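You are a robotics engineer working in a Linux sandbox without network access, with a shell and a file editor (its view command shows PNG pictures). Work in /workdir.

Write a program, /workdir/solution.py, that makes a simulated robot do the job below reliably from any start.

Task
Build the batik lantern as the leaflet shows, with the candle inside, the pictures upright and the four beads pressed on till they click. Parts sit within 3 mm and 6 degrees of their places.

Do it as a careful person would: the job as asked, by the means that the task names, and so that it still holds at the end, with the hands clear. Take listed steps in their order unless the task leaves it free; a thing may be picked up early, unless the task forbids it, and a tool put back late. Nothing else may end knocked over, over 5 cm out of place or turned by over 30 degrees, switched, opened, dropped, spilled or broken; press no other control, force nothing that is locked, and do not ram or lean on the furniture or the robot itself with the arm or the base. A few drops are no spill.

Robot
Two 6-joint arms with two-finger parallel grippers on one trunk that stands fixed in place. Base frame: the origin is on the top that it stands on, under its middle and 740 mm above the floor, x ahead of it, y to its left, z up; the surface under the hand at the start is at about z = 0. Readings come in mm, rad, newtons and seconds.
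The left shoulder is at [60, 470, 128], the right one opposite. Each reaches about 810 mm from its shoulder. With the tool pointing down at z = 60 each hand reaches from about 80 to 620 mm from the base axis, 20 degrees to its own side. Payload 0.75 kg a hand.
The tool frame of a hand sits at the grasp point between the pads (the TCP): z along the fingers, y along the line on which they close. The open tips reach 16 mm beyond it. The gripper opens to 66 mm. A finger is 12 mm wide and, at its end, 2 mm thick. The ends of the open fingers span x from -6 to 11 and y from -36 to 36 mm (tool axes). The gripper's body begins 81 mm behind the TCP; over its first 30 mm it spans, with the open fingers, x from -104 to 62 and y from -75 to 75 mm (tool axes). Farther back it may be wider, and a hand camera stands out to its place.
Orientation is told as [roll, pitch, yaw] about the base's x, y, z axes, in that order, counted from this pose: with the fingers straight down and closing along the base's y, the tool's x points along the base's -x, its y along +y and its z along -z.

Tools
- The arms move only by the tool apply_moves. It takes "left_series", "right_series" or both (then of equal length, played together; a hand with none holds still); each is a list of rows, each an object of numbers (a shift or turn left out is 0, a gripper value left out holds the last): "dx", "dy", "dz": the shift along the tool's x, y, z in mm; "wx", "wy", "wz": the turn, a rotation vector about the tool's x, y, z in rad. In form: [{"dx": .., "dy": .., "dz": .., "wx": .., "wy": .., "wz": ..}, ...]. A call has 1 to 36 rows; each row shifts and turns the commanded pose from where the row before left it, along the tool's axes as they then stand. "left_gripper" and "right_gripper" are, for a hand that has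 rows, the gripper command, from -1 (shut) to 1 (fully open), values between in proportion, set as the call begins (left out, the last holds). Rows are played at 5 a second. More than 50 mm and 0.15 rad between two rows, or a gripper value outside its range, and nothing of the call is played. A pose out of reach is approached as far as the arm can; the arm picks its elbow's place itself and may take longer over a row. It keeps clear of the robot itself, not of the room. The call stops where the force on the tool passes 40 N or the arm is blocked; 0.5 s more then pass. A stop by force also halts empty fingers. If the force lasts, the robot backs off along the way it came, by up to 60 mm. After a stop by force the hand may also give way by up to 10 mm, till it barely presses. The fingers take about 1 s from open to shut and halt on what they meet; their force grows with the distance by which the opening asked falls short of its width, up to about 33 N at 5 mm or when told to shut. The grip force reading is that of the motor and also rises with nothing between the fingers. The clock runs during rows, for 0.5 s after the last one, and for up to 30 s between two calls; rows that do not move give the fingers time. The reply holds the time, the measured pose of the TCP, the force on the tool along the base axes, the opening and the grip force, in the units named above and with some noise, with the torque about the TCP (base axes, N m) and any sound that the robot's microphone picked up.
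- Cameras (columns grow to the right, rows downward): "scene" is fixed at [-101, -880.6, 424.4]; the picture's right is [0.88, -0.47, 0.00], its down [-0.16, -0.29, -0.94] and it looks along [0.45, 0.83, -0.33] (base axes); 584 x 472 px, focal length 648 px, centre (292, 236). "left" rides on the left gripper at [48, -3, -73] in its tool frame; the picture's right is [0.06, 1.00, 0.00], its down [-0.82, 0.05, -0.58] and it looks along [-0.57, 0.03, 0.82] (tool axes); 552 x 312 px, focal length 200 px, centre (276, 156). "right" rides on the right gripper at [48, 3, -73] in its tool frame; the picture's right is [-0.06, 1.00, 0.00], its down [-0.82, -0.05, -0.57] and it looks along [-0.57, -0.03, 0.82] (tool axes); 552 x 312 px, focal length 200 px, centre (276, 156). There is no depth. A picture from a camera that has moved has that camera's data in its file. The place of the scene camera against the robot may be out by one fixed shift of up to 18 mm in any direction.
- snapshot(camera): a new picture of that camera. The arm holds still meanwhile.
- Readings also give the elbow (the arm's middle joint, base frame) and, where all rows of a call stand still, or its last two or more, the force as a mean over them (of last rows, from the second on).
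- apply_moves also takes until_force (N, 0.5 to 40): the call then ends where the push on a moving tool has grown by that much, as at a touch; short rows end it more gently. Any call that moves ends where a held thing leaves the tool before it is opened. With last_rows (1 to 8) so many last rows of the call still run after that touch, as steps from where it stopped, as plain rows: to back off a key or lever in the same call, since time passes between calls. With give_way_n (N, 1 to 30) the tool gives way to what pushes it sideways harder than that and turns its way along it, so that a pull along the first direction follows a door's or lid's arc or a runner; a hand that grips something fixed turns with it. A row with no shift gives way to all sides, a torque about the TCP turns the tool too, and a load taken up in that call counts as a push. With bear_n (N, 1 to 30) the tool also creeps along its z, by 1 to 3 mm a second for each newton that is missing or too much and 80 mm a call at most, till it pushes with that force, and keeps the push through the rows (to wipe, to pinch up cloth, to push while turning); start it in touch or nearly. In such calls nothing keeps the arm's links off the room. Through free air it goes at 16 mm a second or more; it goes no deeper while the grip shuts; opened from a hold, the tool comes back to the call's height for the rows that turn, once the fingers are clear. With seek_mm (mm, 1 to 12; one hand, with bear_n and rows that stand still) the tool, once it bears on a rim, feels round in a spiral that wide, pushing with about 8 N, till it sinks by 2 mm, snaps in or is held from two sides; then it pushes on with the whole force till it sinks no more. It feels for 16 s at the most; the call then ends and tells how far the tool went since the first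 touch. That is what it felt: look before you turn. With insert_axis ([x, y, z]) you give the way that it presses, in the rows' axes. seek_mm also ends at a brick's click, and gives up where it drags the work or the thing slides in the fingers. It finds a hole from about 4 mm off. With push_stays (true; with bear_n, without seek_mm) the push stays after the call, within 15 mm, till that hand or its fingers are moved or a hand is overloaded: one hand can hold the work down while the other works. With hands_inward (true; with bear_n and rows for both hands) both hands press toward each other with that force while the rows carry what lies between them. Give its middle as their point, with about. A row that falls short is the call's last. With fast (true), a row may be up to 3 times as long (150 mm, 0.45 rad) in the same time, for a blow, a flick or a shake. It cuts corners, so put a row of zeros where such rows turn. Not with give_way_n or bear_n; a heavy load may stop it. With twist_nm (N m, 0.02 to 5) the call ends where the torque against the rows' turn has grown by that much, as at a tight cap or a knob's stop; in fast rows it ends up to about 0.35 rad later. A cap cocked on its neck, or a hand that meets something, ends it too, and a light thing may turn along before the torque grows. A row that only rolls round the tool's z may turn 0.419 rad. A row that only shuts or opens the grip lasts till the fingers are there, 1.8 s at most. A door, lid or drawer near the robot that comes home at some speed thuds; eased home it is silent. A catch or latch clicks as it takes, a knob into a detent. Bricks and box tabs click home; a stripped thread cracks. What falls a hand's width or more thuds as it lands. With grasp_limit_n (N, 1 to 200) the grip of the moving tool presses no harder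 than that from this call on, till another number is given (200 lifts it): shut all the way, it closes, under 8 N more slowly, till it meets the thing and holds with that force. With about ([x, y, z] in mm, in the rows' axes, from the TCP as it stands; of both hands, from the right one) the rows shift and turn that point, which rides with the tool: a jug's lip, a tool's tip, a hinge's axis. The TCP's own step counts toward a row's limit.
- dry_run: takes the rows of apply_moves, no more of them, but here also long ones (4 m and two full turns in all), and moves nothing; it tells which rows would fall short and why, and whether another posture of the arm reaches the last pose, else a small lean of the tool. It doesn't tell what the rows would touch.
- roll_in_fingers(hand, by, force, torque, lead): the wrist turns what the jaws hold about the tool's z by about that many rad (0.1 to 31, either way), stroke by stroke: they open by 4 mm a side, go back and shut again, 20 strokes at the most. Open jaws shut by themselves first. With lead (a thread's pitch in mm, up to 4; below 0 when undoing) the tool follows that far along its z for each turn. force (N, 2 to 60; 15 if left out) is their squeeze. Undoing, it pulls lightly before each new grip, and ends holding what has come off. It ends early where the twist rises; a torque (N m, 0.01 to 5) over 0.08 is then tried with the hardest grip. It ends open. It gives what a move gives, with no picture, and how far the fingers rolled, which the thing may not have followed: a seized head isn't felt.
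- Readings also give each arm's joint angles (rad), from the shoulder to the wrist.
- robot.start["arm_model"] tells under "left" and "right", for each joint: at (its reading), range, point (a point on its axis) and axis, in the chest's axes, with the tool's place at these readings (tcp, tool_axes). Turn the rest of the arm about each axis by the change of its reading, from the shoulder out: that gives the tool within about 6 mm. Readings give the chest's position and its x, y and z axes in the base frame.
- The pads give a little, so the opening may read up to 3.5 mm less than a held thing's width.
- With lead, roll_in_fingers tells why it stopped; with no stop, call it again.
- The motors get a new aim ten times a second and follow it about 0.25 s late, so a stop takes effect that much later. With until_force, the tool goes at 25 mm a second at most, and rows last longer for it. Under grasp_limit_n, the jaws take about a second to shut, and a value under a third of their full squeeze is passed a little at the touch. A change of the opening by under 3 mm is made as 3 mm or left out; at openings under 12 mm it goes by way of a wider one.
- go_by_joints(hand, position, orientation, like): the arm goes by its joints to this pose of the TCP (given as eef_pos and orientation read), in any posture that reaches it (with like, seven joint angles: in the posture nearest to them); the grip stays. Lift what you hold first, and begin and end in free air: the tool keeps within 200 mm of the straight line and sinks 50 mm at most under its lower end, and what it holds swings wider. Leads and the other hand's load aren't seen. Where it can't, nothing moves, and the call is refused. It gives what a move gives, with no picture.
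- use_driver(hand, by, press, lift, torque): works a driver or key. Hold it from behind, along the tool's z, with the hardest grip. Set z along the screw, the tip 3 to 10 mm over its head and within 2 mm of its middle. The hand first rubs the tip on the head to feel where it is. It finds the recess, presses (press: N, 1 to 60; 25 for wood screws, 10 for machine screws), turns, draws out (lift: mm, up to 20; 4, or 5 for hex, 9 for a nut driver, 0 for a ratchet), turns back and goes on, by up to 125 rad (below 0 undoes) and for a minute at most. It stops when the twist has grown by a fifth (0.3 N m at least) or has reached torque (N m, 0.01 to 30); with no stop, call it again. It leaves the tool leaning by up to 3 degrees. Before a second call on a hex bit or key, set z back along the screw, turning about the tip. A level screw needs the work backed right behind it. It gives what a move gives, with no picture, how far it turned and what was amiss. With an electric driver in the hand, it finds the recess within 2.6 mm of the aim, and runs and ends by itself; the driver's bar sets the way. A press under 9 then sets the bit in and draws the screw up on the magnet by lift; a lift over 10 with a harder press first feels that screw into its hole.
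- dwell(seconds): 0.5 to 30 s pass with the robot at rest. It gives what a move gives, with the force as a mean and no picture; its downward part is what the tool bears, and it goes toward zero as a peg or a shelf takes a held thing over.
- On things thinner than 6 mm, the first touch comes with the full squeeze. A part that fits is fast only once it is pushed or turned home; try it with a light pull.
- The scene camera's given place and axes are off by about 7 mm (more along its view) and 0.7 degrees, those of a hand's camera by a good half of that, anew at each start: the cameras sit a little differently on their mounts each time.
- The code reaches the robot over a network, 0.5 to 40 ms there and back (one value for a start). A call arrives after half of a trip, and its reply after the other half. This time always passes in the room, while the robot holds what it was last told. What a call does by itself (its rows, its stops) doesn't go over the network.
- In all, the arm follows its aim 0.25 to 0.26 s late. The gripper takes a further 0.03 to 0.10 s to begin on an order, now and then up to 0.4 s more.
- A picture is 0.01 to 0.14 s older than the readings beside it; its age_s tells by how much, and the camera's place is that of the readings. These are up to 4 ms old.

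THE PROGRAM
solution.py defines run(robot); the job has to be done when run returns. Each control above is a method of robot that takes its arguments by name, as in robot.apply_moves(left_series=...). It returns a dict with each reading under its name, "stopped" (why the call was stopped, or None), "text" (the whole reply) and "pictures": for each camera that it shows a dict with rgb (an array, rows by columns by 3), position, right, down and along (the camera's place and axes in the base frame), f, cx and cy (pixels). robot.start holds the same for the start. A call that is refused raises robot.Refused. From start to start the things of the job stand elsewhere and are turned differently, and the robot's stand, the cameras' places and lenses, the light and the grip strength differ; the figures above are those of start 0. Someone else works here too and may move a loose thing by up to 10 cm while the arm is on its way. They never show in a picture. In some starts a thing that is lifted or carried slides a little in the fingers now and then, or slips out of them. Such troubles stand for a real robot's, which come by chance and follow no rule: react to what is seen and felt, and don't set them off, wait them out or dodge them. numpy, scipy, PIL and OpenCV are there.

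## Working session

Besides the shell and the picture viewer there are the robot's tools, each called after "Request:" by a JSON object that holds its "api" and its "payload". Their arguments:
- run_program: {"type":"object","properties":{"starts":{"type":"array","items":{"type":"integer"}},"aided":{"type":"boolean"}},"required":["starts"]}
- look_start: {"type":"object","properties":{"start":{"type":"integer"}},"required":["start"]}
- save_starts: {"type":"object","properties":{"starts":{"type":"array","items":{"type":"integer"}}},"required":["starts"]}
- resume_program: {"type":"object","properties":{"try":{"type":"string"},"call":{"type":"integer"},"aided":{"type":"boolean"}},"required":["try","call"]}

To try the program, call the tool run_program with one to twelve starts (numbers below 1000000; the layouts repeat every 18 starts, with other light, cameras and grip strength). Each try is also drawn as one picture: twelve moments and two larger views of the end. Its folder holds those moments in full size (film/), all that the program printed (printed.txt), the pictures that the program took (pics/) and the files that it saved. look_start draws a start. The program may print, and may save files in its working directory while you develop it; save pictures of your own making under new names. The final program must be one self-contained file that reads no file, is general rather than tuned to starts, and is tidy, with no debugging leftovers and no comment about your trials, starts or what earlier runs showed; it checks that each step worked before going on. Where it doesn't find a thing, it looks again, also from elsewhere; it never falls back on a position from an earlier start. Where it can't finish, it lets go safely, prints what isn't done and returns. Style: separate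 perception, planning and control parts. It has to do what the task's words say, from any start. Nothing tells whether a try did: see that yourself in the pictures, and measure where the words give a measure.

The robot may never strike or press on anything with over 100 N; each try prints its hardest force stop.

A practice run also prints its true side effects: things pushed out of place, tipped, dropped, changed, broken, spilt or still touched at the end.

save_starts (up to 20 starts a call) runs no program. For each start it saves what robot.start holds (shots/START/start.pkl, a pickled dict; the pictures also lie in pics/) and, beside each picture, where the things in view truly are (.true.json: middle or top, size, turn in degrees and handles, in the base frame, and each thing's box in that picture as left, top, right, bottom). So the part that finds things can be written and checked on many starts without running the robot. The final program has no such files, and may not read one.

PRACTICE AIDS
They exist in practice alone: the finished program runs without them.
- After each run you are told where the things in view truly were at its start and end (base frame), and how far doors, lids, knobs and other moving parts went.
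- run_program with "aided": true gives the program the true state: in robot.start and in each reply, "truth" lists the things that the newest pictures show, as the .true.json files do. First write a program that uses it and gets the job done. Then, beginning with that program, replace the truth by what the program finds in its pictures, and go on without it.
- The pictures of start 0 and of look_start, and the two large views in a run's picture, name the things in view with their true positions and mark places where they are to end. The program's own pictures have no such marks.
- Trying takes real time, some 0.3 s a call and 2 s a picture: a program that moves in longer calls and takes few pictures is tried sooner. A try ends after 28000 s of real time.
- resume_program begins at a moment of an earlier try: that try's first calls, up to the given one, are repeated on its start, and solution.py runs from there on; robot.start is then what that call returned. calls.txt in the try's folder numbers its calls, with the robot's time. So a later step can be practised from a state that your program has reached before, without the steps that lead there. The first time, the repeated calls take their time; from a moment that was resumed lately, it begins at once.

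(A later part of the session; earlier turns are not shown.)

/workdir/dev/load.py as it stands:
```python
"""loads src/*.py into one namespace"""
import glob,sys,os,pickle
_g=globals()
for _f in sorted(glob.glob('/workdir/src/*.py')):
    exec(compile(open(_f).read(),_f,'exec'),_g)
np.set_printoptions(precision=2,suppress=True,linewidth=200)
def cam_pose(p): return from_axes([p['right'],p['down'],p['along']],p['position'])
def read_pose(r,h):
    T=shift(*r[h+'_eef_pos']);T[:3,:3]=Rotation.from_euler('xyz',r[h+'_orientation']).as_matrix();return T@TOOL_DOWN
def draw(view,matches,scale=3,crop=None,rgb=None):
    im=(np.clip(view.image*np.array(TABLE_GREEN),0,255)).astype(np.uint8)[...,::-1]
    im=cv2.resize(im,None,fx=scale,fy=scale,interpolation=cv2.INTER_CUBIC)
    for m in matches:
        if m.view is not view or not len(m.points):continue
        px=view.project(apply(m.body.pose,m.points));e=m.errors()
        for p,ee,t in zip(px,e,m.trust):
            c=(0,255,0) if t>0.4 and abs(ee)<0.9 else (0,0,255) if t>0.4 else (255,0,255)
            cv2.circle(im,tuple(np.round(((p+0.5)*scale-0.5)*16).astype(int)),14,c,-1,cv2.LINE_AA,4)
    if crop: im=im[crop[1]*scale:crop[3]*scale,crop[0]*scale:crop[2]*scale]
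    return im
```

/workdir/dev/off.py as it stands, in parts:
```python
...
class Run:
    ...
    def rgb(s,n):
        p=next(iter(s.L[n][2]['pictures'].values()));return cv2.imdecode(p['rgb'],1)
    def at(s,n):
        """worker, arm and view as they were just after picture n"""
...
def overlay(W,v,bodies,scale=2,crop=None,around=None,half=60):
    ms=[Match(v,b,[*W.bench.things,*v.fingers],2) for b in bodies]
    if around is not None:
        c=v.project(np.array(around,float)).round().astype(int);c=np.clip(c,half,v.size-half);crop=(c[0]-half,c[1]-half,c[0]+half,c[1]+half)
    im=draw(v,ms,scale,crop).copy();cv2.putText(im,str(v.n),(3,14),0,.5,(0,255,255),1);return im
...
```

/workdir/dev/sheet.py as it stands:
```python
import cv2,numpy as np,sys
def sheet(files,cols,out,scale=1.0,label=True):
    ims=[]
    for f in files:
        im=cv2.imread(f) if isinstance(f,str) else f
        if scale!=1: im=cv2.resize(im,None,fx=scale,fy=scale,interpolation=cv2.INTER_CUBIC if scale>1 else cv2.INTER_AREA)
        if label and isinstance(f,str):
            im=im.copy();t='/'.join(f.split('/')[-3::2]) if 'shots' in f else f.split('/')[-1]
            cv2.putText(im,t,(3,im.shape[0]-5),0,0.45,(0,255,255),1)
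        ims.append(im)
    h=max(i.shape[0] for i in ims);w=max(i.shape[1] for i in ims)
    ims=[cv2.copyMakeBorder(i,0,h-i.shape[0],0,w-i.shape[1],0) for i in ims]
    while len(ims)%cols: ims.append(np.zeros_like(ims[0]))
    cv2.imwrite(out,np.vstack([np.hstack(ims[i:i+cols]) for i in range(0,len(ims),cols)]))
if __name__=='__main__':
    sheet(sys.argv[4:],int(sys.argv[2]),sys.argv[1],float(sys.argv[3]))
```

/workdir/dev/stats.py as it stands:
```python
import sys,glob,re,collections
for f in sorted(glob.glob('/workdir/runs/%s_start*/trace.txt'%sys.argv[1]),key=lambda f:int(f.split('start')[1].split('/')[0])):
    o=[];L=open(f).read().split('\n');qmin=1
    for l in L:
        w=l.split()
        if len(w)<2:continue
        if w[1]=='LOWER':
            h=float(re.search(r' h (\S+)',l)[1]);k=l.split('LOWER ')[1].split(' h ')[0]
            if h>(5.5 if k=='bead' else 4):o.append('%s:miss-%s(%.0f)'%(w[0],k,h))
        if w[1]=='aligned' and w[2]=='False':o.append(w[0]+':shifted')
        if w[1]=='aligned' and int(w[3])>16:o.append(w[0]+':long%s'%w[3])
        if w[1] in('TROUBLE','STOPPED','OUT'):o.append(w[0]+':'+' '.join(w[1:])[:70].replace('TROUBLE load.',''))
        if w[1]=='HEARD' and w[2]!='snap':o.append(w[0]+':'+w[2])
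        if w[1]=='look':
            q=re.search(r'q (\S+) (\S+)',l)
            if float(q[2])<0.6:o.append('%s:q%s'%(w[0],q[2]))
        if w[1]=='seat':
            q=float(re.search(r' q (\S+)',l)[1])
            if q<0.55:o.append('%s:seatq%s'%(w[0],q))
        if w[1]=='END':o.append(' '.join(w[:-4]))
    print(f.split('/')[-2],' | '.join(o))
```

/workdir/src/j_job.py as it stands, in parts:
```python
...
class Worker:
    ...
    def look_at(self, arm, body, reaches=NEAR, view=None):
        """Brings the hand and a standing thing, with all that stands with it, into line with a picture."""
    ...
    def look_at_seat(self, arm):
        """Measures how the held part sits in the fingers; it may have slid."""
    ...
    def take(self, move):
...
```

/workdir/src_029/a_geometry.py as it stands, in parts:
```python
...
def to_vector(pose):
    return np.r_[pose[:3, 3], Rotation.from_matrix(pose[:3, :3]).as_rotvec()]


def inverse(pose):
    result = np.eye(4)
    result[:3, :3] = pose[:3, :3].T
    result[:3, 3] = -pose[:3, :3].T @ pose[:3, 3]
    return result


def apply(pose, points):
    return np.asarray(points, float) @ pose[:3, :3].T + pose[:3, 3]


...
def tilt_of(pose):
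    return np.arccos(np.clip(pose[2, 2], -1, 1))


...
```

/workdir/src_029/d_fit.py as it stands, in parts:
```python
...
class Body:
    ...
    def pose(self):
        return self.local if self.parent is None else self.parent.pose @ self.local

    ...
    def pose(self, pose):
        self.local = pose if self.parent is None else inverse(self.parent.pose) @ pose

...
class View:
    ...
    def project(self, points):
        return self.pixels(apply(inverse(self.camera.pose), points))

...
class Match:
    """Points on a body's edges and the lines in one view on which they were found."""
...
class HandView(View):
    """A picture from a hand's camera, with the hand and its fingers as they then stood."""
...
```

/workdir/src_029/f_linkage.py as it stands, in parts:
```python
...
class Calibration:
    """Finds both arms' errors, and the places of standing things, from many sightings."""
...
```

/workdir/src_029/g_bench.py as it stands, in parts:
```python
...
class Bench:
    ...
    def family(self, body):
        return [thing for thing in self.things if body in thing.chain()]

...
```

View /workdir/v/a.png

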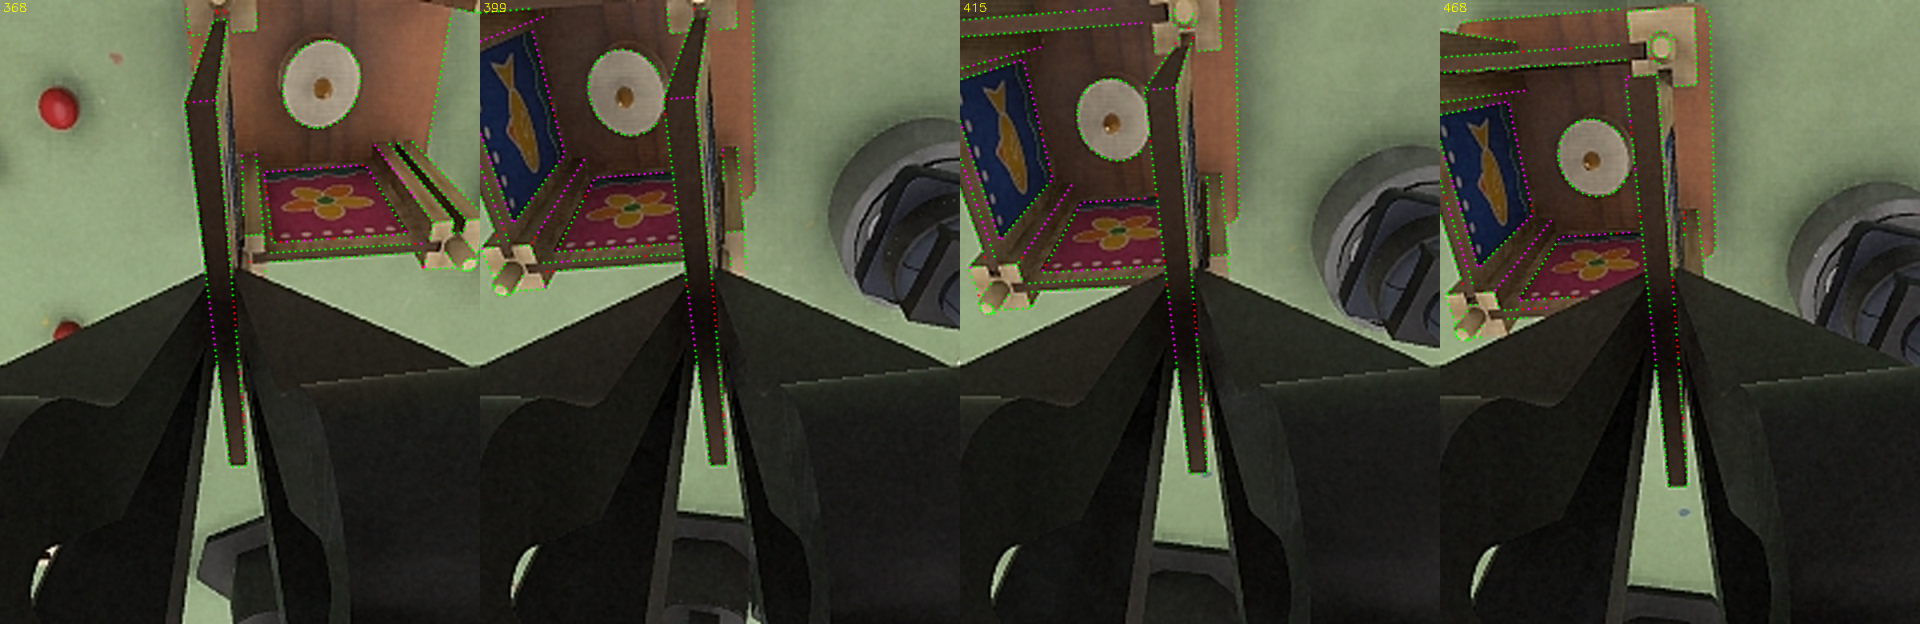

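```bash
cd /workdir/dev; export OMP_NUM_THREADS=1; cat > t33.py <<'E'
from off import *
r=Run('034_start17')
print([t for t in r.L[399][2]['truth'] if t['name']=='fish pane'][0])
for n in range(468,482):
    nm,k,x=r.L[n];print(n,nm,x.get('right_eef_pos'),x.get('right_orientation'),x.get('right_mean force'),x.get('right_ft_torque'),x.get('heard'))
    if nm=='snapshot':print('   ',[(t['name'][-8:],t['centre'],t['yaw'],t['tilt']) for t in x['truth'] if 'bead' not in t['name'] and 'rack' not in t['name']])
sheet([r.rgb(n)[...,::-1].copy() for n in (468,478)],2,'/workdir/v/a.png',1.6)
E
python t33.py; ls ../runs | awk -F_ '{print $1}' | uniq -c | tail -12
```

```text
{'name': 'fish pane', 'centre': [133.0, -45.0, 178.0], 'size': [73.0, 4.0, 104.0], 'yaw': -75.0, 'tilt': 1, 'foot_top_z': [125.0, 230.0]}
468 snapshot None None None None None
    [('ern base', [173.0, -35.0, 9.0], -75.0, 0), ('y candle', [173.0, -35.0, 31.0], -28.0, 0), ('ved post', [121.0, -3.0, 73.0], -75.0, 2), ('ved post', [203.0, 17.0, 72.0], -165.0, 1), ('ved post', [224.0, -65.0, 72.0], 105.0, 0), ('ved post', [143.0, -86.0, 72.0], 14.0, 0), ('wer pane', [162.0, 7.0, 70.0], -166.0, 1), ('wer pane', [184.0, -76.0, 70.0], -166.0, 0), ('ish pane', [131.0, -43.0, 176.0], -75.0, 3), ('ish pane', [214.0, -25.0, 70.0], -75.0, 0), ('ern roof', [224.0, -201.0, 22.0], -25.0, 0)]
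469 apply_moves [127.2, -50.3, 227.3] [0.101, 0.026, 1.751] [1.52, 7.77, 2.33] [-0.14, 0.04, 0.03] None
470 apply_moves [127.2, -49.7, 222.4] [0.101, 0.024, 1.749] [1.78, 7.89, 2.99] [-0.14, 0.05, 0.04] None
471 apply_moves [127.1, -49.9, 207.1] [0.101, 0.026, 1.741] [1.69, 8.25, 2.57] [-0.11, 0.07, 0.02] None
472 apply_moves [127.9, -48.2, 193.7] [0.103, 0.023, 1.736] [-0.42, 0.85, 2.72] [-0.19, 0.0, 0.02] None
473 apply_moves [127.7, -48.9, 177.6] [0.099, 0.028, 1.735] [0.65, 0.9, 2.89] [-0.15, 0.12, 0.03] None
474 apply_moves [128.1, -48.9, 164.8] [0.1, 0.028, 1.731] [0.16, -0.02, 3.17] [-0.22, -0.07, 0.04] None
475 apply_moves [128.7, -48.9, 149.8] [0.103, 0.028, 1.724] [0.02, 0.21, 3.57] [-0.27, -0.02, 0.04] None
476 apply_moves [128.8, -47.7, 143.9] [0.099, 0.016, 1.719] [0.29, 1.72, 16.21] [-0.3, 0.01, 0.03] None
477 apply_moves [127.2, -49.1, 263.8] [0.101, 0.023, 1.763] [-1.65, -7.46, -7.7] [0.09, 0.1, -0.01] None
478 snapshot None None None None None
    [('ern base', [169.0, -35.0, 128.0], -76.0, 1), ('y candle', [170.0, -35.0, 149.0], -29.0, 1), ('ved post', [119.0, 1.0, 193.0], -76.0, 5), ('ved post', [200.0, 20.0, 190.0], -166.0, 4), ('ved post', [223.0, -70.0, 190.0], 104.0, 5), ('ved post', [141.0, -91.0, 193.0], 14.0, 6), ('wer pane', [160.0, 10.0, 189.0], -167.0, 4), ('wer pane', [182.0, -80.0, 189.0], -165.0, 5), ('ish pane', [130.0, -43.0, 207.0], -76.0, 1), ('ish pane', [212.0, -24.0, 189.0], -76.0, 2), ('ern roof', [224.0, -201.0, 22.0], -25.0, 0)]
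479 apply_moves [258.2, -428.5, 295.7] [0.035, -0.127, 1.496] None [0.02, 0.14, 0.02] thud, thud
480 apply_moves [258.1, -428.6, 295.5] [0.035, -0.127, 1.496] [3.57, 1.1, 3.44] [0.01, 0.13, 0.01] None
481 apply_moves [258.0, -428.7, 295.3] [0.035, -0.127, 1.494] [3.09, 0.9, 2.69] [0.0, 0.1, -0.04] None
      1 023
      1 024
      1 025
      2 026
      8 027
     12 028
      2 029
      1 030
      2 031
      1 032
      1 033
      8 034
```

View /workdir/v/a.png

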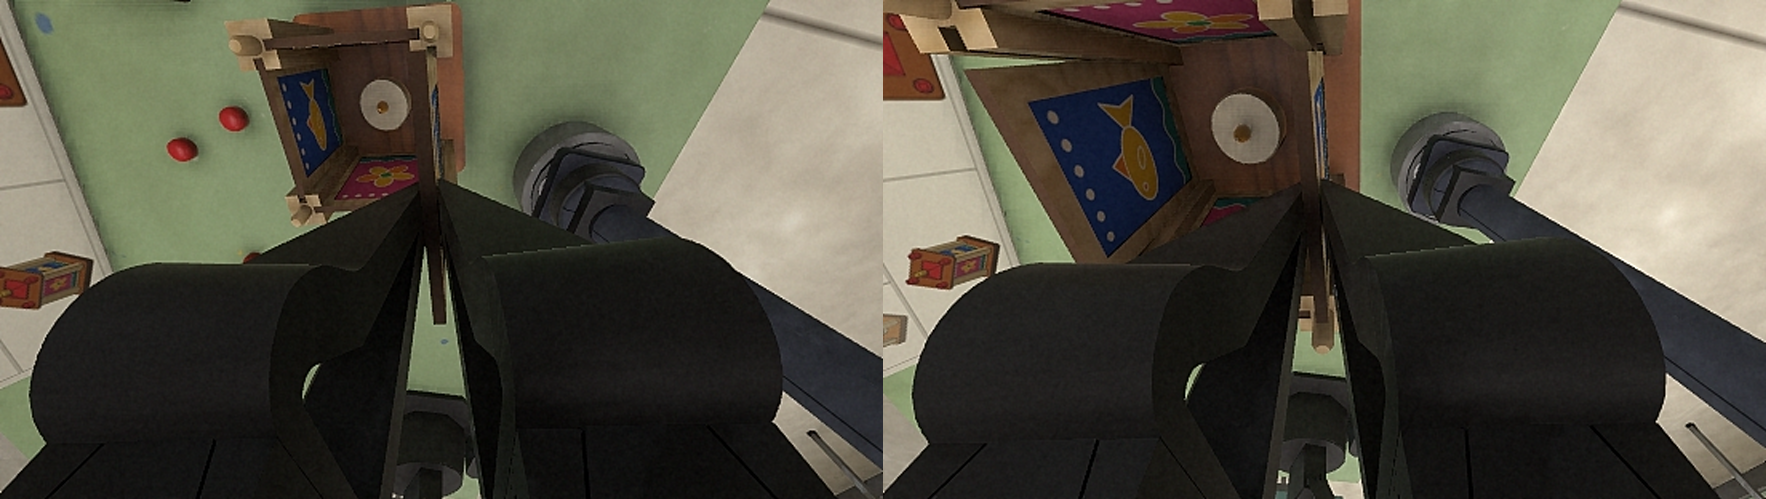

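```bash
cd /workdir/dev; export OMP_NUM_THREADS=1; for r in 027 028 034; do python stats.py $r | grep -o "^[0-9]*_start[0-9]*\|[0-9]*:miss-[a-z]* pane([0-9]*)" | tr '\n' ' ' | cut -c1-400; echo; done
cat > t34.py <<'E'
# collect held-pane looks
from off import *
import glob,re
out=[]
for d in sorted(glob.glob('/workdir/runs/02[78]_start*')+glob.glob('/workdir/runs/034_start*')):
    name=d.split('/')[-1];r=Run(name);take=None
    for l in open(d+'/trace.txt'):
        w=l.split()
        if len(w)<2 or not w[0].isdigit():continue
        if w[1]=='TAKE':take=[] if 'pane' in l else None;take is not None and out.append((name,take))
        if take is not None and w[1]=='LOWER':take.append(('low',float(re.search(r' h (\S+)',l)[1])))
        if take is not None and w[1]=='seat':
            n=int(w[0]);W,a,v=r.at(n);pic={**r.L[n][2]['pictures'][a.side]}
            take.append(('look',n,io_ := r.S[n],pic,a.side,v.truth))
pickle.dump(out,open('/tmp/panes.pkl','wb'));print(len(out),sum(len(t) for _,t in out))
E
python t34.py
```

```text
028_start3 372:miss-fish pane(103) 028_start6 028_start7 028_start8 028_start9 028_start10 028_start11 028_start12 302:miss-flower pane(105) 028_start13 028_start14 028_start15 028_start16 

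034_start0 034_start3 034_start10 034_start11 034_start14 034_start17 402:miss-fish pane(103) 417:miss-fish pane(104) 437:miss-fish pane(104) 462:miss-fish pane(104) 476:miss-fish pane(19) 536:miss-fish pane(18) 551:miss-fish pane(19) 560:miss-fish pane(18) 569:miss-fish pane(20) 576:miss-fish pane(19) 583:miss-fish pane(19) 592:miss-fish pane(19) 601:miss-fish pane(20) 620:miss-fish pane(20) 627:

107 583Traceback (most recent call last):
  File "/workdir/dev/stats.py", line 11, in <module>
    if w[1]=='aligned' and int(w[3])>16:o.append(w[0]+':long%s'%w[3])
                           ~~~^^^^^^
ValueError: invalid literal for int() with base 10: '[0.1,'
```

```bash
cd /workdir/dev; export OMP_NUM_THREADS=1; cat > t35.py <<'E'
from off import *
def state(b):
    class Un(pickle.Unpickler):
        def persistent_load(u,k):return SHAPES.get(k)
    arms,B,seats=Un(io.BytesIO(b)).load();B.calibration=Calibration([k.linkage for k in arms])
    W=Worker.__new__(Worker);W.arms,W.bench,W.seats=arms,B,seats;return W
def prep(item):
    _,n,b,pic,side,truth=item;W=state(b);a=W.arms[side=='right']
    v=HandView({**pic,'rgb':cv2.imdecode(pic['rgb'],1)},a.linkage,a.joints,a.hand,a.mount,a.opening);a.look=lambda:v;v.n=n
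    return W,a,v,truth
if __name__=='__main__':
  out=[]
  for name,take in pickle.load(open('/tmp/panes.pkl','rb')):
    rows=[]
    for it in take:
        if it[0]=='low':rows.append(it);continue
        W,a,v,truth=prep(it)
        if not a.held or name=='034_start17' and it[1]>470:break
        base=W.bench.one('base');s0=a.seat.local.copy()
        try:W.look_at(a,base,WIDE,W.look_at_seat(a))
        except Trouble:continue
        c=apply(a.held.pose,(0,0,52));T=[t for t in truth if 'pane' in t['name'] and 'rack' not in t['name']];tb=[t for t in truth if t['name']=='lantern base']
        if not tb:continue
        t=min(T,key=lambda t:np.linalg.norm(c-t['centre']))
        # truth of the pane's middle in my frame, via all standing things
        offs=[]
        for b in W.bench.family(base):
            cb=apply(b.pose,(0,0,b.shape.boxes[:,1,2].max()/2));tt=min(truth,key=lambda t:np.linalg.norm(cb-t['centre']))
            if b.name!='candle' and np.linalg.norm(cb-tt['centre'])<12:offs.append(cb-tt['centre'])
        true=apply(inverse(a.pose),np.array(t['centre'])+np.mean(offs,0))
        rows.append(('look',it,s0,a.seat.local.copy(),true,t['tilt'],a.pose.copy()))
    out.append((name,rows))
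  pickle.dump(out,open('/tmp/panes2.pkl','wb'))
E
time python t35.py; cat > t36.py <<'E'
from t35 import *
D=pickle.load(open('/tmp/panes2.pkl','rb'));R=[]
for name,rows in D:
    L=[r for r in rows if r[0]=='look'];pre=[]
    for r in rows:
        if r[0]=='low':break
        pre.append(r)
    if not pre:continue
    W,a,v,_=prep(pre[-1][1]);a.seat.local=pre[-1][3];p=a.held
    e=np.mean([apply(r[3]@p.local,(0,0,52))-r[4] for r in pre],0);e0=np.mean([apply(pre[0][2]@p.local,(0,0,52))-r[4] for r in pre],0)
    far=max([v.project(apply(p.pose,(x,0,0))) for x in(-36.5,36.5)],key=lambda q:-q[1])
    tilt=round(tilt_of(inverse(p.local)@TOOL_DOWN)/DEG)
    R.append((tilt,far[1],*e[[0,2]],*e0[[0,2]],*(to_vector(inverse(pre[0][2])@pre[-1][3])/(1,1,1,DEG,DEG,DEG))[[0,2,4]],pre[-1][5]))
    low=[r[1] for r in rows if r[0]=='low']
    if abs(e[0])>1.0 or len(low)>1:print(name,pre[-1][1][1],np.round(R[-1],1),low[:3])
R=np.array(R);print('tilt row ex ez e0x e0z dx dz dpitch truetilt')
for t in np.unique(R[:,0]):
    q=R[R[:,0]==t];print(len(q),q.mean(0).round(2),'\n  ',q.std(0).round(2),q[:,1].min())
E
python t36.py
```

```text
027_start0 387 [ 6.  17.2  1.5 -1.1  1.6 -0.1 -0.6 -0.9  0.6  1. ] [1.6]
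027_start2 356 [ 6.  14.   0.6 -0.7  0.4 -4.7  0.4  3.9 -0.1  1. ] [105.2, 0.9]
027_start3 360 [ 6.  13.8  0.7 -0.9  0.2 -1.   0.4  0.1  0.   1. ] [35.9, 1.5]
027_start3 575 [ 6.  16.2  1.1  0.9  1.2  0.8 -0.   0.1  0.   2. ] [-0.4]
027_start3 654 [ 6.  15.4  1.7  0.4  2.7 -0.6 -0.4  0.9 -0.8  2. ] [-0.6]
027_start3 690 [ 6.  16.4  1.4  0.4  1.4  0.5 -0.  -0.1 -0.   1. ] [-0.3]
027_start5 330 [ 6.  11.7  1.6 -0.3  1.   1.3  0.2 -1.6  0.5  1. ] [0.5]
028_start10 435 [ 12.  -12.5   1.9  -1.7   1.   -0.5  -0.   -1.    1.2   1. ] [0.9]
028_start11 358 [ 6.  14.1  1.3 -0.2  1.  -0.1 -0.2  0.   0.4  1. ] [0.9]
028_start12 300 [ 6.  11.8 -0.3  0.2 -0.5  0.7  0.2 -0.3 -0.4  0. ] [104.6, -0.3]
028_start12 388 [ 6.  15.9 -1.3  1.7  0.3  0.3 -1.1  1.6 -1.1  1. ] [-1.5]
028_start13 262 [12.  -6.1  1.  -1.5 -0.5  0.2  0.4 -1.4  1.4  1. ] [1.1]
028_start13 300 [ 6.  14.6  1.2 -0.3  0.7  0.8 -0.  -0.8  0.1  0. ] [0.5]
028_start13 334 [12.  -4.1  1.2 -1.6  0.8 -1.  -0.1 -0.6  0.8  1. ] [1.8]
028_start14 349 [ 12.  -23.9   1.5  -0.6   1.2  -0.2  -0.3  -0.4   1.    1. ] [0.9]
028_start15 294 [ 6.  12.6  1.  -0.4  0.9 -0.1  0.1 -0.3  0.2  0. ] [0.5]
028_start16 320 [12.  -8.6 -1.6  1.5 -2.1 -1.3  1.   2.8 -0.8  1. ] [-0.6]
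028_start16 362 [ 6.  10.6 -1.4  0.7 -0.1  1.2 -0.7 -0.3 -1.1  1. ] [-0.3]
028_start16 396 [12.  -5.9 -1.1  1.7  0.9 -0.  -1.2  1.6 -1.1  1. ] [-1.0]
028_start3 369 [ 6.  15.9 -0.2 -0.5 -0.4 -0.2 -0.1 -0.3  0.4  0. ] [102.7, 0.3]
028_start7 337 [ 6.   6.3  1.7 -0.3  1.7  0.1 -0.2 -0.4  0.1  0. ] [0.2]
028_start7 447 [12.  -9.2  1.7 -1.3  2.5  0.5 -0.8 -1.8 -0.   0. ] [0.9]
028_start9 350 [ 6.  11.9  1.1 -0.4  1.6 -1.  -0.5  0.6 -0.1  0. ] [0.4]
034_start10 323 [ 6.   5.3  1.3 -1.   0.1 -1.1  0.7 -0.1  1.   1. ] [0.6]
034_start10 364 [ 12.  -11.5   1.4  -1.6   0.7  -1.2  -0.1  -0.2   1.2   1. ] [1.7]
034_start14 299 [ 6.  11.8  1.1 -0.4  0.7 -0.8  0.3  0.2  0.5  0. ] [0.1]
034_start14 437 [12.  -6.3  1.6 -1.2  0.7 -1.7  0.5  0.5  0.6  0. ] [1.4]
034_start17 322 [ 12.  -10.6   1.4  -0.7   1.7   0.5  -0.5  -1.2   0.3   1. ] [0.8]
034_start17 399 [ 6.   3.9  1.9 -1.1  1.1  0.9  0.3 -2.1  1.   1. ] [103.1, 104.5, 104.5]
034_start3 416 [ 6.  16.   1.2 -0.2  1.2 -0.4 -0.2  0.2  0.2  0. ] [0.7]
034_start32 380 [ 6.   8.7  1.3 -0.9  1.  -0.7  1.  -0.4 -0.7  1. ] [1.7]
034_start32 450 [ 6.   4.9  1.2 -1.2  0.6 -0.3  0.2 -1.2  1.1  1. ] [1.8]
034_start32 497 [ 12.  -12.7   2.1  -2.2   1.   -1.4   0.3  -0.6   1.    1. ] [1.1]
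034_start35 336 [12.   0.9  1.7 -1.   0.5  0.3  0.7 -1.2  0.7  1. ] [1.1]
034_start35 402 [ 6.  18.1  2.2 -0.8  1.8  1.1  0.3 -2.3  0.8  1. ] [0.8]
tilt row ex ez e0x e0z dx dz dpitch truetilt
75 [ 6.   12.76  0.46 -0.27  0.36 -0.15  0.04 -0.11  0.12  0.67] 
   [0.   4.87 0.69 0.65 0.74 1.5  0.44 1.48 0.46 0.64] -2.1106890538645757
32 [12.   -6.75  0.48 -0.81  0.09 -0.57  0.13 -0.19  0.36  0.66] 
   [0.   7.1  0.91 0.9  0.99 1.35 0.52 1.41 0.64 0.64] -23.897819776870676
real	2m12.261s
user	2m3.975s
sys	0m1.398s
```

```bash
cd /workdir/dev; export OMP_NUM_THREADS=1; cat > t37.py <<'E'
from t35 import *
import load
D=pickle.load(open('/tmp/panes2.pkl','rb'))
S=[]
for name,rows in D:
    pre=[]
    for r in rows:
        if r[0]=='low':break
        pre.append(r)
    if pre:S.append((name,[(prep(r[1]),r[2],r[4]) for r in pre[:1]+pre[1:][-2:]]))
eq0=Match.equations
def eq_dil(sig):
    def equations(self,moving,width):
        errors,slopes=self.errors(),self.slopes(moving)
        w=self.trust/(1+(errors/width)**2)/width**2
        if not len(w):return (slopes.T*w)@slopes,(slopes.T*w)@errors
        # outward sign of each edge in the picture
        P=self.view.project(apply(self.body.pose,self.points));Q=self.view.project(apply(self.body.pose,self.points*(1,1.2,1)))
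        g=np.clip(((Q-P)*self.normals).sum(1)/np.maximum(np.linalg.norm(Q-P,axis=1),1e-6),-1,1)
        A=np.c_[slopes,g];H=(A.T*w)@A;b=(A.T*w)@errors;H[-1,-1]+=sig**-2
        return H[:-1,:-1]-np.outer(H[:-1,-1],H[-1,:-1])/H[-1,-1],b[:-1]-H[:-1,-1]*b[-1]/H[-1,-1]
    return equations
def ev(tag,lee,fixed,eq):
    Match.equations=eq;R=[]
    for name,looks in S:
        s0=looks[0][1];seat=s0;E=[]
        for (W,a,v,_),_,true in looks:
            a.seat.local=seat
            Fit([v],[a.held],{a.seat:lee},W.bench.things,NEAR,{a.seat:s0} if fixed else None);seat=a.seat.local
            E.append(apply(seat@a.held.local,(0,0,52))-true)
        R.append((round(tilt_of(inverse(a.held.local)@TOOL_DOWN)/DEG),*np.mean(E,0)[[0,2]],to_vector(inverse(s0)@seat)[4]/DEG))
    R=np.array(R);print(tag,*['| t%d mean %s sd %s max %.1f'%(t,R[R[:,0]==t,1:].mean(0),R[R[:,0]==t,1:].std(0),np.abs(R[R[:,0]==t,1]).max()) for t in(6,12)],flush=True)
L2=np.array([1,0.5,3,1*DEG,1*DEG,1.5*DEG]);L3=np.array([.5,0.5,3,1*DEG,.4*DEG,1.5*DEG])
ev('now',SEAT_LEEWAY,False,eq0)
ev('dil',SEAT_LEEWAY,False,eq_dil(1))
ev('fixed L2',L2,True,eq0)
ev('dil fixed',SEAT_LEEWAY,True,eq_dil(1))
ev('dil fixed L2',L2,True,eq_dil(1))
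ev('dil fixed L3',L3,True,eq_dil(1))
E
time python t37.py
```

```text
now | t6 mean [ 0.43 -0.25  0.11] sd [0.69 0.64 0.44] max 2.2 | t12 mean [ 0.46 -0.77  0.33] sd [0.88 0.87 0.64] max 1.9
dil | t6 mean [ 0.24 -0.08 -0.07] sd [0.59 0.79 0.26] max 1.6 | t12 mean [-0.27  0.05 -0.32] sd [0.88 0.91 0.43] max 2.3
fixed L2 | t6 mean [ 0.38 -0.22  0.05] sd [0.66 0.61 0.32] max 2.0 | t12 mean [ 0.38 -0.69  0.25] sd [0.83 0.8  0.47] max 1.7
dil fixed | t6 mean [ 0.24 -0.08 -0.07] sd [0.59 0.79 0.29] max 1.6 | t12 mean [-0.21 -0.01 -0.22] sd [0.87 0.88 0.39] max 2.2
dil fixed L2 | t6 mean [ 0.24 -0.06 -0.05] sd [0.58 0.73 0.21] max 1.6 | t12 mean [-0.1  -0.12 -0.13] sd [0.78 0.78 0.25] max 1.8
dil fixed L3 | t6 mean [ 0.26 -0.01 -0.03] sd [0.6  0.47 0.15] max 1.9 | t12 mean [-0.   -0.22 -0.04] sd [0.79 0.74 0.09] max 1.8
real	0m53.326s
user	0m49.803s
sys	0m1.684s
```

```bash
cd /workdir; grep -h "LOWER.*pane h 35" runs/027_start3/trace.txt | cut -c1-500; echo; python - <<'E'
import glob,re,ast,numpy as np
M=[]
for f in glob.glob('runs/028_start*/trace.txt')+glob.glob('runs/034_start*/trace.txt'):
    for l in open(f):
        if 'LOWER' in l and ' pane' in l:
            tr=eval(l[l.index('['):].replace('np.float64',''));fr=float(re.search(r'free (\S+)',l)[1]);h=float(re.search(r' h (\S+)',l)[1])
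            if h<4:M.append((max([t[3]-fr for t in tr if 6<t[2]<98],default=0),max([t[3]-fr for t in tr if t[2]>=98],default=0),tr[-1][3]-fr,h))
M=np.array(M);print(len(M),np.percentile(M,[5,50,90,97,100],axis=0).round(1))
import pickle
L=pickle.load(open('runs/034_start17/log.pkl','rb'))
for n in (404,410,413,415,419,427,439,449,464):print(n,[(t['centre'],t['tilt']) for t in L[n][2]['truth'] if t['name']=='grooved post' and t['centre'][0]<130 or t['name']=='fish pane' and t['centre'][2]>150])
E
awk '$1>=525 && $1<=562' runs/034_start17/trace.txt | cut -c1-300; awk '$1>=55 && $1<=80' runs/034_start11/trace.txt | cut -c1-200; awk '$1>=515 && $1<=530' runs/034_start14/trace.txt | cut -c1-200;  awk '$1>=620 && $1<=723' runs/034_start3/trace.txt | grep -v look | cut -c1-330; awk '$1>=420 && $1<=460' runs/034_start35/trace.txt | cut -c1-330
```

```text
408    LOWER fish pane h 35.9 free 7.2 [(0.7, 0.4, 104.4, 2.7), (0.5, -0.3, 102.2, 2.6), (1.0, 0.6, 99.5, 5.0), (2.1, 1.9, 98.0, 10.8), (2.0, 1.3, 95.5, 10.6), (2.3, 1.8, 95.2, 9.7), (3.5, 2.3, 93.1, 11.1), (3.0, 1.8, 90.5, 8.9), (3.4, 2.0, 87.9, 8.1), (2.4, 1.7, 85.0, 7.2), (2.0, 1.8, 83.0, 6.4), (2.4, 1.9, 81.1, 6.2), (1.7, 1.6, 77.8, 5.7), (1.5, 1.7, 76.4, 5.6), (1.7, 1.4, 73.8, 5.1), (2.1, 2.1, 72.4, 6.1), (2.3, 1.8, 69.9, 6.8), (2.5, 2.4, 68.8, 7.0), (3.5, 2.3, 67.0, 8.4), (3.6, 1.9, 64.8, 

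79 [[-1.  -1.   4.9 -0.6]
 [-0.3 -0.3  9.   0.7]
 [ 0.2  0.  10.9  1.4]
 [ 0.4  0.3 12.   1.7]
 [ 0.5  0.5 13.1  1.8]]
404 [([122.0, -6.0, 72.0], 0), ([134.0, -43.0, 208.0], 5)]
410 [([122.0, -5.0, 72.0], 1), ([133.0, -44.0, 177.0], 2)]
413 [([121.0, -4.0, 72.0], 2), ([133.0, -43.0, 176.0], 2)]
415 [([121.0, -4.0, 72.0], 2), ([133.0, -44.0, 178.0], 1)]
419 [([122.0, -6.0, 72.0], 0), ([134.0, -43.0, 207.0], 2)]
427 [([122.0, -5.0, 72.0], 1), ([133.0, -44.0, 175.0], 2)]
439 [([122.0, -5.0, 72.0], 0), ([132.0, -37.0, 206.0], 4)]
449 [([119.0, -4.0, 73.0], 2), ([131.0, -42.0, 207.0], 1)]
464 [([121.0, -5.0, 72.0], 0), ([132.0, -39.0, 208.0], 6)]
526     seat [4.4, 0.1, 8.9, 0.4, -7.3, 0.1] q 0.85 n 145 err[3, 0, 1] tilt2
526     look pane rack q 0.96 0.96 n 136 moved [-0.1, -0.5, 0.1, 0.0, 0.1, 0.0] err[2, 1, 0] tilt0
528     seat [4.4, 0.0, 9.0, 0.5, -7.4, 0.1] q 0.86 n 145 err[3, 0, 1] tilt2
528     look pane rack q 0.96 0.96 n 137 moved [0.0, 0.1, -0.1, -0.0, -0.0, -0.1] err[2, 1, 0] tilt0
530     seat [4.4, 0.0, 8.9, 0.6, -7.2, 0.1] q 0.84 n 145 err[3, 0, 2] tilt2
530     look pane rack q 0.96 0.96 n 137 moved [0.0, 0.5, 0.3, 0.0, -0.0, -0.1] err[2, 2, 0] tilt0
535     seat [4.4, -0.0, 9.0, 0.6, -7.4, 0.2] q 0.83 n 145 err[3, 0, 1] tilt2
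535     look pane rack q 0.96 0.96 n 133 moved [-0.1, -0.1, -0.3, -0.0, -0.0, 0.0] err[2, 2, 0] tilt0
535    aligned True 11 [0.6, 0.4, -0.6, 0.1, -0.2, 0.2]
536    LOWER fish pane h 17.8 free 2.6 [(0.9, -0.1, 17.8, 7.8)]
538     seat [4.4, -0.0, 9.1, 0.7, -7.9, 0.1] q 0.86 n 145 err[3, 0, 1] tilt3
538     look pane rack q 0.96 0.96 n 134 moved [0.1, -0.2, -0.1, 0.1, 0.0, -0.1] err[2, 2, 0] tilt0
542     seat [4.4, -0.0, 9.0, 0.8, -7.8, 0.1] q 0.86 n 145 err[3, 0, 2] tilt2
542     look pane rack q 0.97 0.97 n 141 moved [0.1, 0.3, 0.2, -0.1, -0.0, -0.1] err[2, 2, 0] tilt0
548     seat [4.4, -0.0, 9.0, 0.8, -7.8, 0.1] q 0.84 n 145 err[4, 0, 2] tilt2
548     look pane rack q 0.97 0.97 n 145 moved [0.2, -0.4, 0.1, 0.1, -0.0, -0.0] err[2, 1, 0] tilt0
550     seat [4.4, -0.1, 9.1, 0.9, -7.9, 0.1] q 0.84 n 145 err[3, 0, 1] tilt2
550     look pane rack q 0.97 0.97 n 146 moved [0.2, 0.0, -0.2, -0.1, -0.1, -0.1] err[2, 1, 0] tilt0
550    aligned True 10 [0.1, -0.2, -0.1, -0.2, -0.2, 0.2]
551    LOWER fish pane h 18.6 free 2.8 [(5.2, -0.3, 18.6, 14.4)]
553     seat [5.0, -0.0, 8.5, 1.0, -6.4, 0.0] q 0.81 n 145 err[4, 0, 1] tilt0
553     look pane rack q 0.96 0.96 n 112 moved [-0.3, -0.1, 0.2, 0.0, 0.1, 0.2] err[2, 1, 0] tilt0
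557     seat [5.0, -0.0, 8.4, 1.0, -6.2, 0.1] q 0.79 n 145 err[4, -1, 1] tilt1
557     look pane rack q 0.96 0.96 n 125 moved [0.2, -0.1, -0.3, 0.0, -0.0, -0.0] err[2, 1, 0] tilt0
559     seat [5.0, -0.1, 8.4, 1.0, -6.3, 0.1] q 0.79 n 145 err[3, 0, 2] tilt2
559     look pane rack q 0.96 0.96 n 118 moved [-0.3, 0.1, 0.2, -0.0, 0.0, -0.0] err[2, 2, 0] tilt0
559    aligned True 4 [0.2, 0.2, 0.1, 0.0, 0.1, -0.0]
560    LOWER fish pane h 18.4 free 2.5 [(1.4, -2.3, 18.4, 10.6)]
562     seat [5.0, -0.1, 8.3, 1.1, -6.2, 0.1] q 0.81 n 145 err[4, 0, 1] tilt2
562     look pane rack q 0.95 0.95 n 101 moved [0.0, 0.0, -0.4, -0.1, 0.1, 0.0] err[2, 1, 0] tilt0
56     look roof q 0.91 0.91 n 398 moved [-0.1, -0.0, -0.0, -0.1, 0.1, 0.0] err[3, -1, 0] tilt0
60   taken [4.6, 0.0, 11.7, 0.0, 0.2, 0.0] 18.8
62     seat [3.9, -0.1, 10.1, -0.1, -0.2, -0.1] q 0.92 n 355 err[4, -1, 0] tilt0
67    LOWER roof h 0.2 free 2.5 [(-0.2, 0.7, 2.3, 1.1), (-0.1, 1.6, 0.3, -0.1), (0.2, 2.7, 0.1, 0.9), (0.2, 2.8, 0.2, 13.2)]
71     look roof q 0.93 0.93 n 384 moved [0.2, -1.5, 0.0, -0.4, -0.0, -0.1] err[4, -1, 0] tilt0
71 TAKE bead left cost 0.6 tilt 26 [67.0, 326.0] -> [200.0, 350.0]
73 TROUBLE load.Trouble: there is no free way for the arm
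73 STATION [175.0, -35.0, 0.0, 0.0, 0.0, 30.0]
73 TAKE bead left cost 0.9 tilt 36 [67.0, 326.0] -> [200.0, 350.0]
74 TROUBLE load.Trouble: there is no free way for the arm
74 STATION [175.0, -35.0, 0.0, 0.0, 0.0, 30.0]
74 TAKE bead left cost 1.0 tilt 14 [67.0, 326.0] -> [200.0, 350.0]
78     look bead q 0.82 0.82 n 40 moved [-0.9, 1.7, -0.5, 0.0, -0.0, 0.0] err[2, -3, 0] tilt0
80     look bead q 0.84 0.84 n 35 moved [-0.0, 0.2, 0.1, 0.0, -0.0, -0.0] err[2, -3, 0] tilt0
516   PRESS True [(-2.99, 0.3), (3.17, 0.01), (2.37, 0.17), (3.05, 0.4), (12.6, 0.19), (7.15, 0.21), (4.64, 0.1), (6.47, 0.24), (15.93, 0.39), (4.1, 0.23), (-3.89, 0.17)]
516 TAKE bead right cost 1.1 tilt 0 [88.0, 104.0] -> [173.0, -76.0]
520     look bead q 0.85 0.85 n 30 moved [-0.9, 0.4, 1.4, 0.0, -0.0, 0.0] err[5, -2, 0] tilt0
523     look bead q 0.82 0.82 n 32 moved [-0.4, -0.0, 0.9, -0.0, 0.0, -0.0] err[6, -2, 0] tilt0
529 TROUBLE load.Lost: the fingers did not close on the bead
622    LOWER bead h 0.6 free 3.5 [(-0.7, 0.0, 5.5, 3.0), (-0.4, 0.4, 0.9, 2.9), (0.0, -0.3, 0.7, 5.7), (0.4, -0.7, 0.6, 9.3)]
655   PRESS False [(0.91, 21.0), (0.58, 20.52), (0.46, 23.5), (0.6, 26.81), (0.43, 25.99), (0.36, 29.13), (0.22, 29.33), (0.48, 28.43), (0.18, 29.8), (0.65, 35.94), (0.48, 4.58), (0.21, -3.22)]
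655 TROUBLE load.Trouble: the bead did not click
670 HEARD snap
672   PRESS True [(0.32, 2.21), (0.08, 1.44), (-0.16, 1.5), (0.24, 9.17), (0.3, 13.04), (0.16, 14.38), (-0.04, 17.76), (0.27, 17.77), (0.34, 18.3), (0.56, 20.86), (0.16, 1.61), (0.51, -3.04)]
672 TAKE bead left cost 0.9 tilt 0 [383.0, 387.0] -> [175.0, 10.0]
682   taken [4.0, 0.0, 11.6, 0.0, 0.1, 0.0] 18.4
684     seat [4.1, -0.1, 11.6, -0.0, 0.1, 0.0] q 0.41 n 21 err[4, 1, -2] tilt2
688    aligned True 2 [-0.2, -0.2, -1.2, 0.3, 0.5, 0.2]
690    LOWER bead h 8.3 free 2.5 [(2.2, -0.8, 10.8, 2.9), (2.9, -0.1, 8.3, 10.4)]
692     seat [5.0, -0.2, 10.0, -0.0, 0.1, 0.0] q 0.49 n 21 err[3, 1, 0] tilt4
696    aligned True 2 [-0.3, 0.2, -1.2, -0.0, -0.0, 0.1]
699    LOWER bead h 1.2 free 3.1 [(-0.5, -0.0, 6.0, 3.5), (-0.2, -0.4, 1.5, 4.9), (1.0, 0.5, 1.2, 8.9)]
718 HEARD snap
720   PRESS True [(-2.21, 0.23), (-3.23, 0.44), (13.9, 0.13), (16.38, 0.44), (18.01, 0.57), (14.72, 0.33), (19.92, 0.41), (11.96, -0.08), (13.45, 0.25), (23.36, 0.21), (3.54, 0.35), (-3.87, 0.3)]
723 END [] cpu 167 wall 1593
420     look roof q 0.95 0.95 n 381 moved [-0.1, 0.3, 0.2, 0.0, -0.0, -0.1] err[2, 1, 0] tilt0
422     look roof q 0.93 0.93 n 414 moved [-0.2, 0.2, -0.2, -0.2, 0.2, 0.1] err[2, 1, 0] tilt0
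426   taken [3.6, 0.0, 12.3, 0.0, 0.2, 0.0] 18.9
428     seat [3.5, 0.0, 11.7, -0.2, -0.5, 0.1] q 0.94 n 390 err[0, 0, -1] tilt0
428     look base q 0.72 0.72 n 593 moved [2.5, -1.3, -0.4, 0.1, -0.1, 0.1] err[0, -1, 0] tilt0
432    aligned True 1 [0.4, 0.2, 0.9, 0.1, -0.0, 0.0]
434    LOWER roof h 16.2 free 2.5 [(0.3, 1.4, 16.4, 3.0), (0.8, 2.4, 16.2, 14.4)]
437     seat [3.5, 0.0, 11.7, -0.1, 0.0, 0.1] q 0.94 n 389 err[0, 1, 0] tilt1
437     look base q 0.68 0.68 n 617 moved [0.7, 0.1, -0.2, 0.2, -0.2, 0.0] err[0, -1, 0] tilt0
444    aligned True 4 [-0.2, -0.1, -0.1, -0.2, 0.2, 0.3]
446    LOWER roof h 10.5 free 2.5 [(1.0, 0.6, 12.9, 6.5), (1.2, 1.5, 10.5, 9.0)]
449     seat [3.5, 0.0, 11.0, 1.9, 5.2, -0.8] q 0.91 n 376 err[0, 1, -1] tilt5
449     look base q 0.70 0.70 n 605 moved [0.3, 0.8, -0.4, 0.2, -0.1, 0.1] err[0, -1, 0] tilt0
454    aligned True 2 [-0.2, -0.2, -0.3, -0.3, -0.2, 0.1]
459    LOWER roof h 0.4 free 2.5 [(-0.6, 0.2, 13.3, 2.0), (-0.6, -0.1, 6.6, 1.8), (-0.7, -0.3, 2.0, 1.9), (-0.1, 0.3, 0.6, 6.6), (0.2, 1.2, 0.4, 11.6)]
```

```bash
cd /workdir; grep -l "slipped\|left the tool" runs/*/trace.txt; for f in $(grep -l "slipped\|left the tool" runs/*/trace.txt); do echo $f; grep "TAKE\|slipped\|left the tool\|taken" $f | head -8 | cut -c1-250; done; cd dev; export OMP_NUM_THREADS=1; python - <<'E'
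from off import *
r=Run('034_start32')
for n in range(74,82):
    nm,k,x=r.L[n];print(n,nm,len(k.get('right_series',[])),x.get('clock'),x.get('right_eef_pos'),x.get('right_opening'),x.get('stopped'))
r=Run('034_start14')
for n in range(523,533):
    nm,k,x=r.L[n];print(n,nm,len(k.get('right_series',[])),x.get('right_eef_pos'),x.get('right_opening'),x.get('right_mean force'))
for n in sorted(r.S):
    if 518<n<600:
        t=[t['centre']+[t['tilt']] for t in r.L[n][2]['truth'] if t['name']=='corner bead' and t['centre'][0]<170 and t['centre'][2]<30]
        if t:print(n,t,end=' ')
ims=[]
for n in (520,523):
    W,a,v=r.at(n);ims.append(overlay(W,v,W.bench.things,2))
sheet(ims,2,'/workdir/v/a.png',0.8)
E
```

```text
runs/027_start7/trace.txt
runs/034_start32/trace.txt
runs/027_start7/trace.txt
49 TAKE bead left cost 0.5 tilt 0 [206.0, 24.0] -> [175.0, 125.0]
59   taken [3.6, 0.0, 11.7, 0.0, 0.0, 0.0] 18.8
69 TAKE bead left cost 0.3 tilt 0 [151.0, 18.0] -> [150.0, 175.0]
118 TAKE bead right cost 0.9 tilt 34 [97.0, -2.0] -> [150.0, 200.0]
127   taken [4.5, 0.0, 11.7, 0.0, 0.2, 0.0] 18.9
139 TAKE base right cost 0.3 tilt 0 [394.0, -167.0] -> [215.0, -35.0]
149 STOPPED stopped in row 10 (right hand): the held thing left the tool; the commanded pose is now the measured one
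149 TROUBLE load.Lost: the base slipped out of the fingers
runs/034_start32/trace.txt
48 TAKE bead left cost 3.9 tilt 26 [85.0, 350.0] -> [150.0, 350.0]
57   taken [4.1, 0.0, 12.2, 0.0, -0.2, 0.0] 18.5
66 TAKE base right cost 0.3 tilt 0 [468.0, -76.0] -> [185.0, -22.0]
77   taken [4.0, 0.0, 11.7, 0.0, -0.1, 0.0] 42.0
78 STOPPED stopped in row 12 (right hand): the held thing left the tool; the commanded pose is now the measured one
78 TROUBLE load.Lost: the base slipped out of the fingers
125 TAKE bead left cost 0.4 tilt 14 [151.0, 351.0] -> [150.0, 350.0]
134   taken [4.0, 0.0, 12.3, 0.0, -0.1, 0.0] 18.9
74 apply_moves 3 163.3 [422.8, -83.7, 26.9] 56.0 None
75 apply_moves 3 164.5 [421.7, -83.4, 27.1] 56.0 None
76 apply_moves 7 166.8 [421.3, -83.5, 27.4] 42.0 None
77 apply_moves 9 169.2 [419.9, -84.4, 54.1] 42.0 None
78 apply_moves 36 172.8 [401.6, -77.8, 202.0] 0.0 stopped in row 12 (right hand): the held thing left the tool; the commanded pose is now the measured one
79 apply_moves 3 173.9 [401.7, -78.0, 201.7] 0.0 None
80 apply_moves 5 176.3 [402.3, -79.5, 202.3] 56.3 None
81 apply_moves 4 177.6 [401.9, -80.7, 220.6] 56.3 None
523 snapshot 0 None None None
524 apply_moves 3 [94.0, 89.7, 34.7] 37.4 [1.07, 12.99, -0.47]
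525 apply_moves 3 [93.4, 89.0, 28.7] 37.4 [0.37, 4.88, 1.77]
526 apply_moves 3 [93.1, 90.6, 30.4] 37.4 [-0.58, -11.1, -0.33]
527 apply_moves 3 [92.9, 90.2, 24.0] 37.4 [0.5, 4.7, 1.68]
528 apply_moves 3 [92.9, 89.9, 28.4] 37.4 [-0.7, -12.07, -0.91]
529 apply_moves 7 [93.3, 90.8, 30.8] 0.0 [-1.09, -12.74, -0.91]
530 apply_moves 3 [93.1, 91.2, 31.8] 0.0 [0.01, 0.47, -0.36]
531 apply_moves 5 [92.9, 91.3, 32.0] 36.0 [0.14, 2.7, -0.03]
532 apply_moves 4 [93.4, 91.8, 51.9] 36.0 [-0.08, -1.04, -3.67]
520 [[83.0, 105.0, 9.0, 0]] 523 [[83.0, 105.0, 9.0, 0]] 537 [[146.0, 351.0, 9.0, 0], [73.0, 116.0, 9.0, 0]] 539 [[146.0, 351.0, 9.0, 0], [73.0, 116.0, 9.0, 0]] 541 [[73.0, 116.0, 9.0, 0]] 543 [[73.0, 116.0, 9.0, 0]] 545 [[146.0, 351.0, 9.0, 0], [73.0, 116.0, 9.0, 0]] 547 [[146.0, 351.0, 9.0, 0], [73.0, 116.0, 9.0, 0]] 549 [[73.0, 116.0, 9.0, 0]] 551 [[73.0, 116.0, 9.0, 0]] 553 [[73.0, 116.0, 9.0, 0]] 558 [[73.0, 116.0, 9.0, 0]] 559 [[73.0, 116.0, 9.0, 0]] 561 [[146.0, 351.0, 9.0, 0], [73.0, 116.0, 9.0, 0]] 563 [[146.0, 351.0, 9.0, 0], [73.0, 116.0, 9.0, 0]] 565 [[146.0, 351.0, 9.0, 0], [73.0, 116.0, 9.0, 0]] 567 [[73.0, 116.0, 9.0, 0]] 569 [[73.0, 116.0, 9.0, 0]] 571 [[73.0, 116.0, 9.0, 0]] 573 [[73.0, 116.0, 9.0, 0]] 575 [[73.0, 116.0, 9.0, 0]] 580 [[146.0, 351.0, 9.0, 0], [73.0, 116.0, 9.0, 0]] 582 [[146.0, 351.0, 9.0, 0], [73.0, 116.0, 9.0, 0]] 588 [[73.0, 116.0, 9.0, 0]] 595 [[146.0, 349.0, 9.0, 0], [73.0, 116.0, 9.0, 0]] 599 [[146.0, 349.0, 9.0, 0], [73.0, 116.0, 9.0, 0]] 
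```

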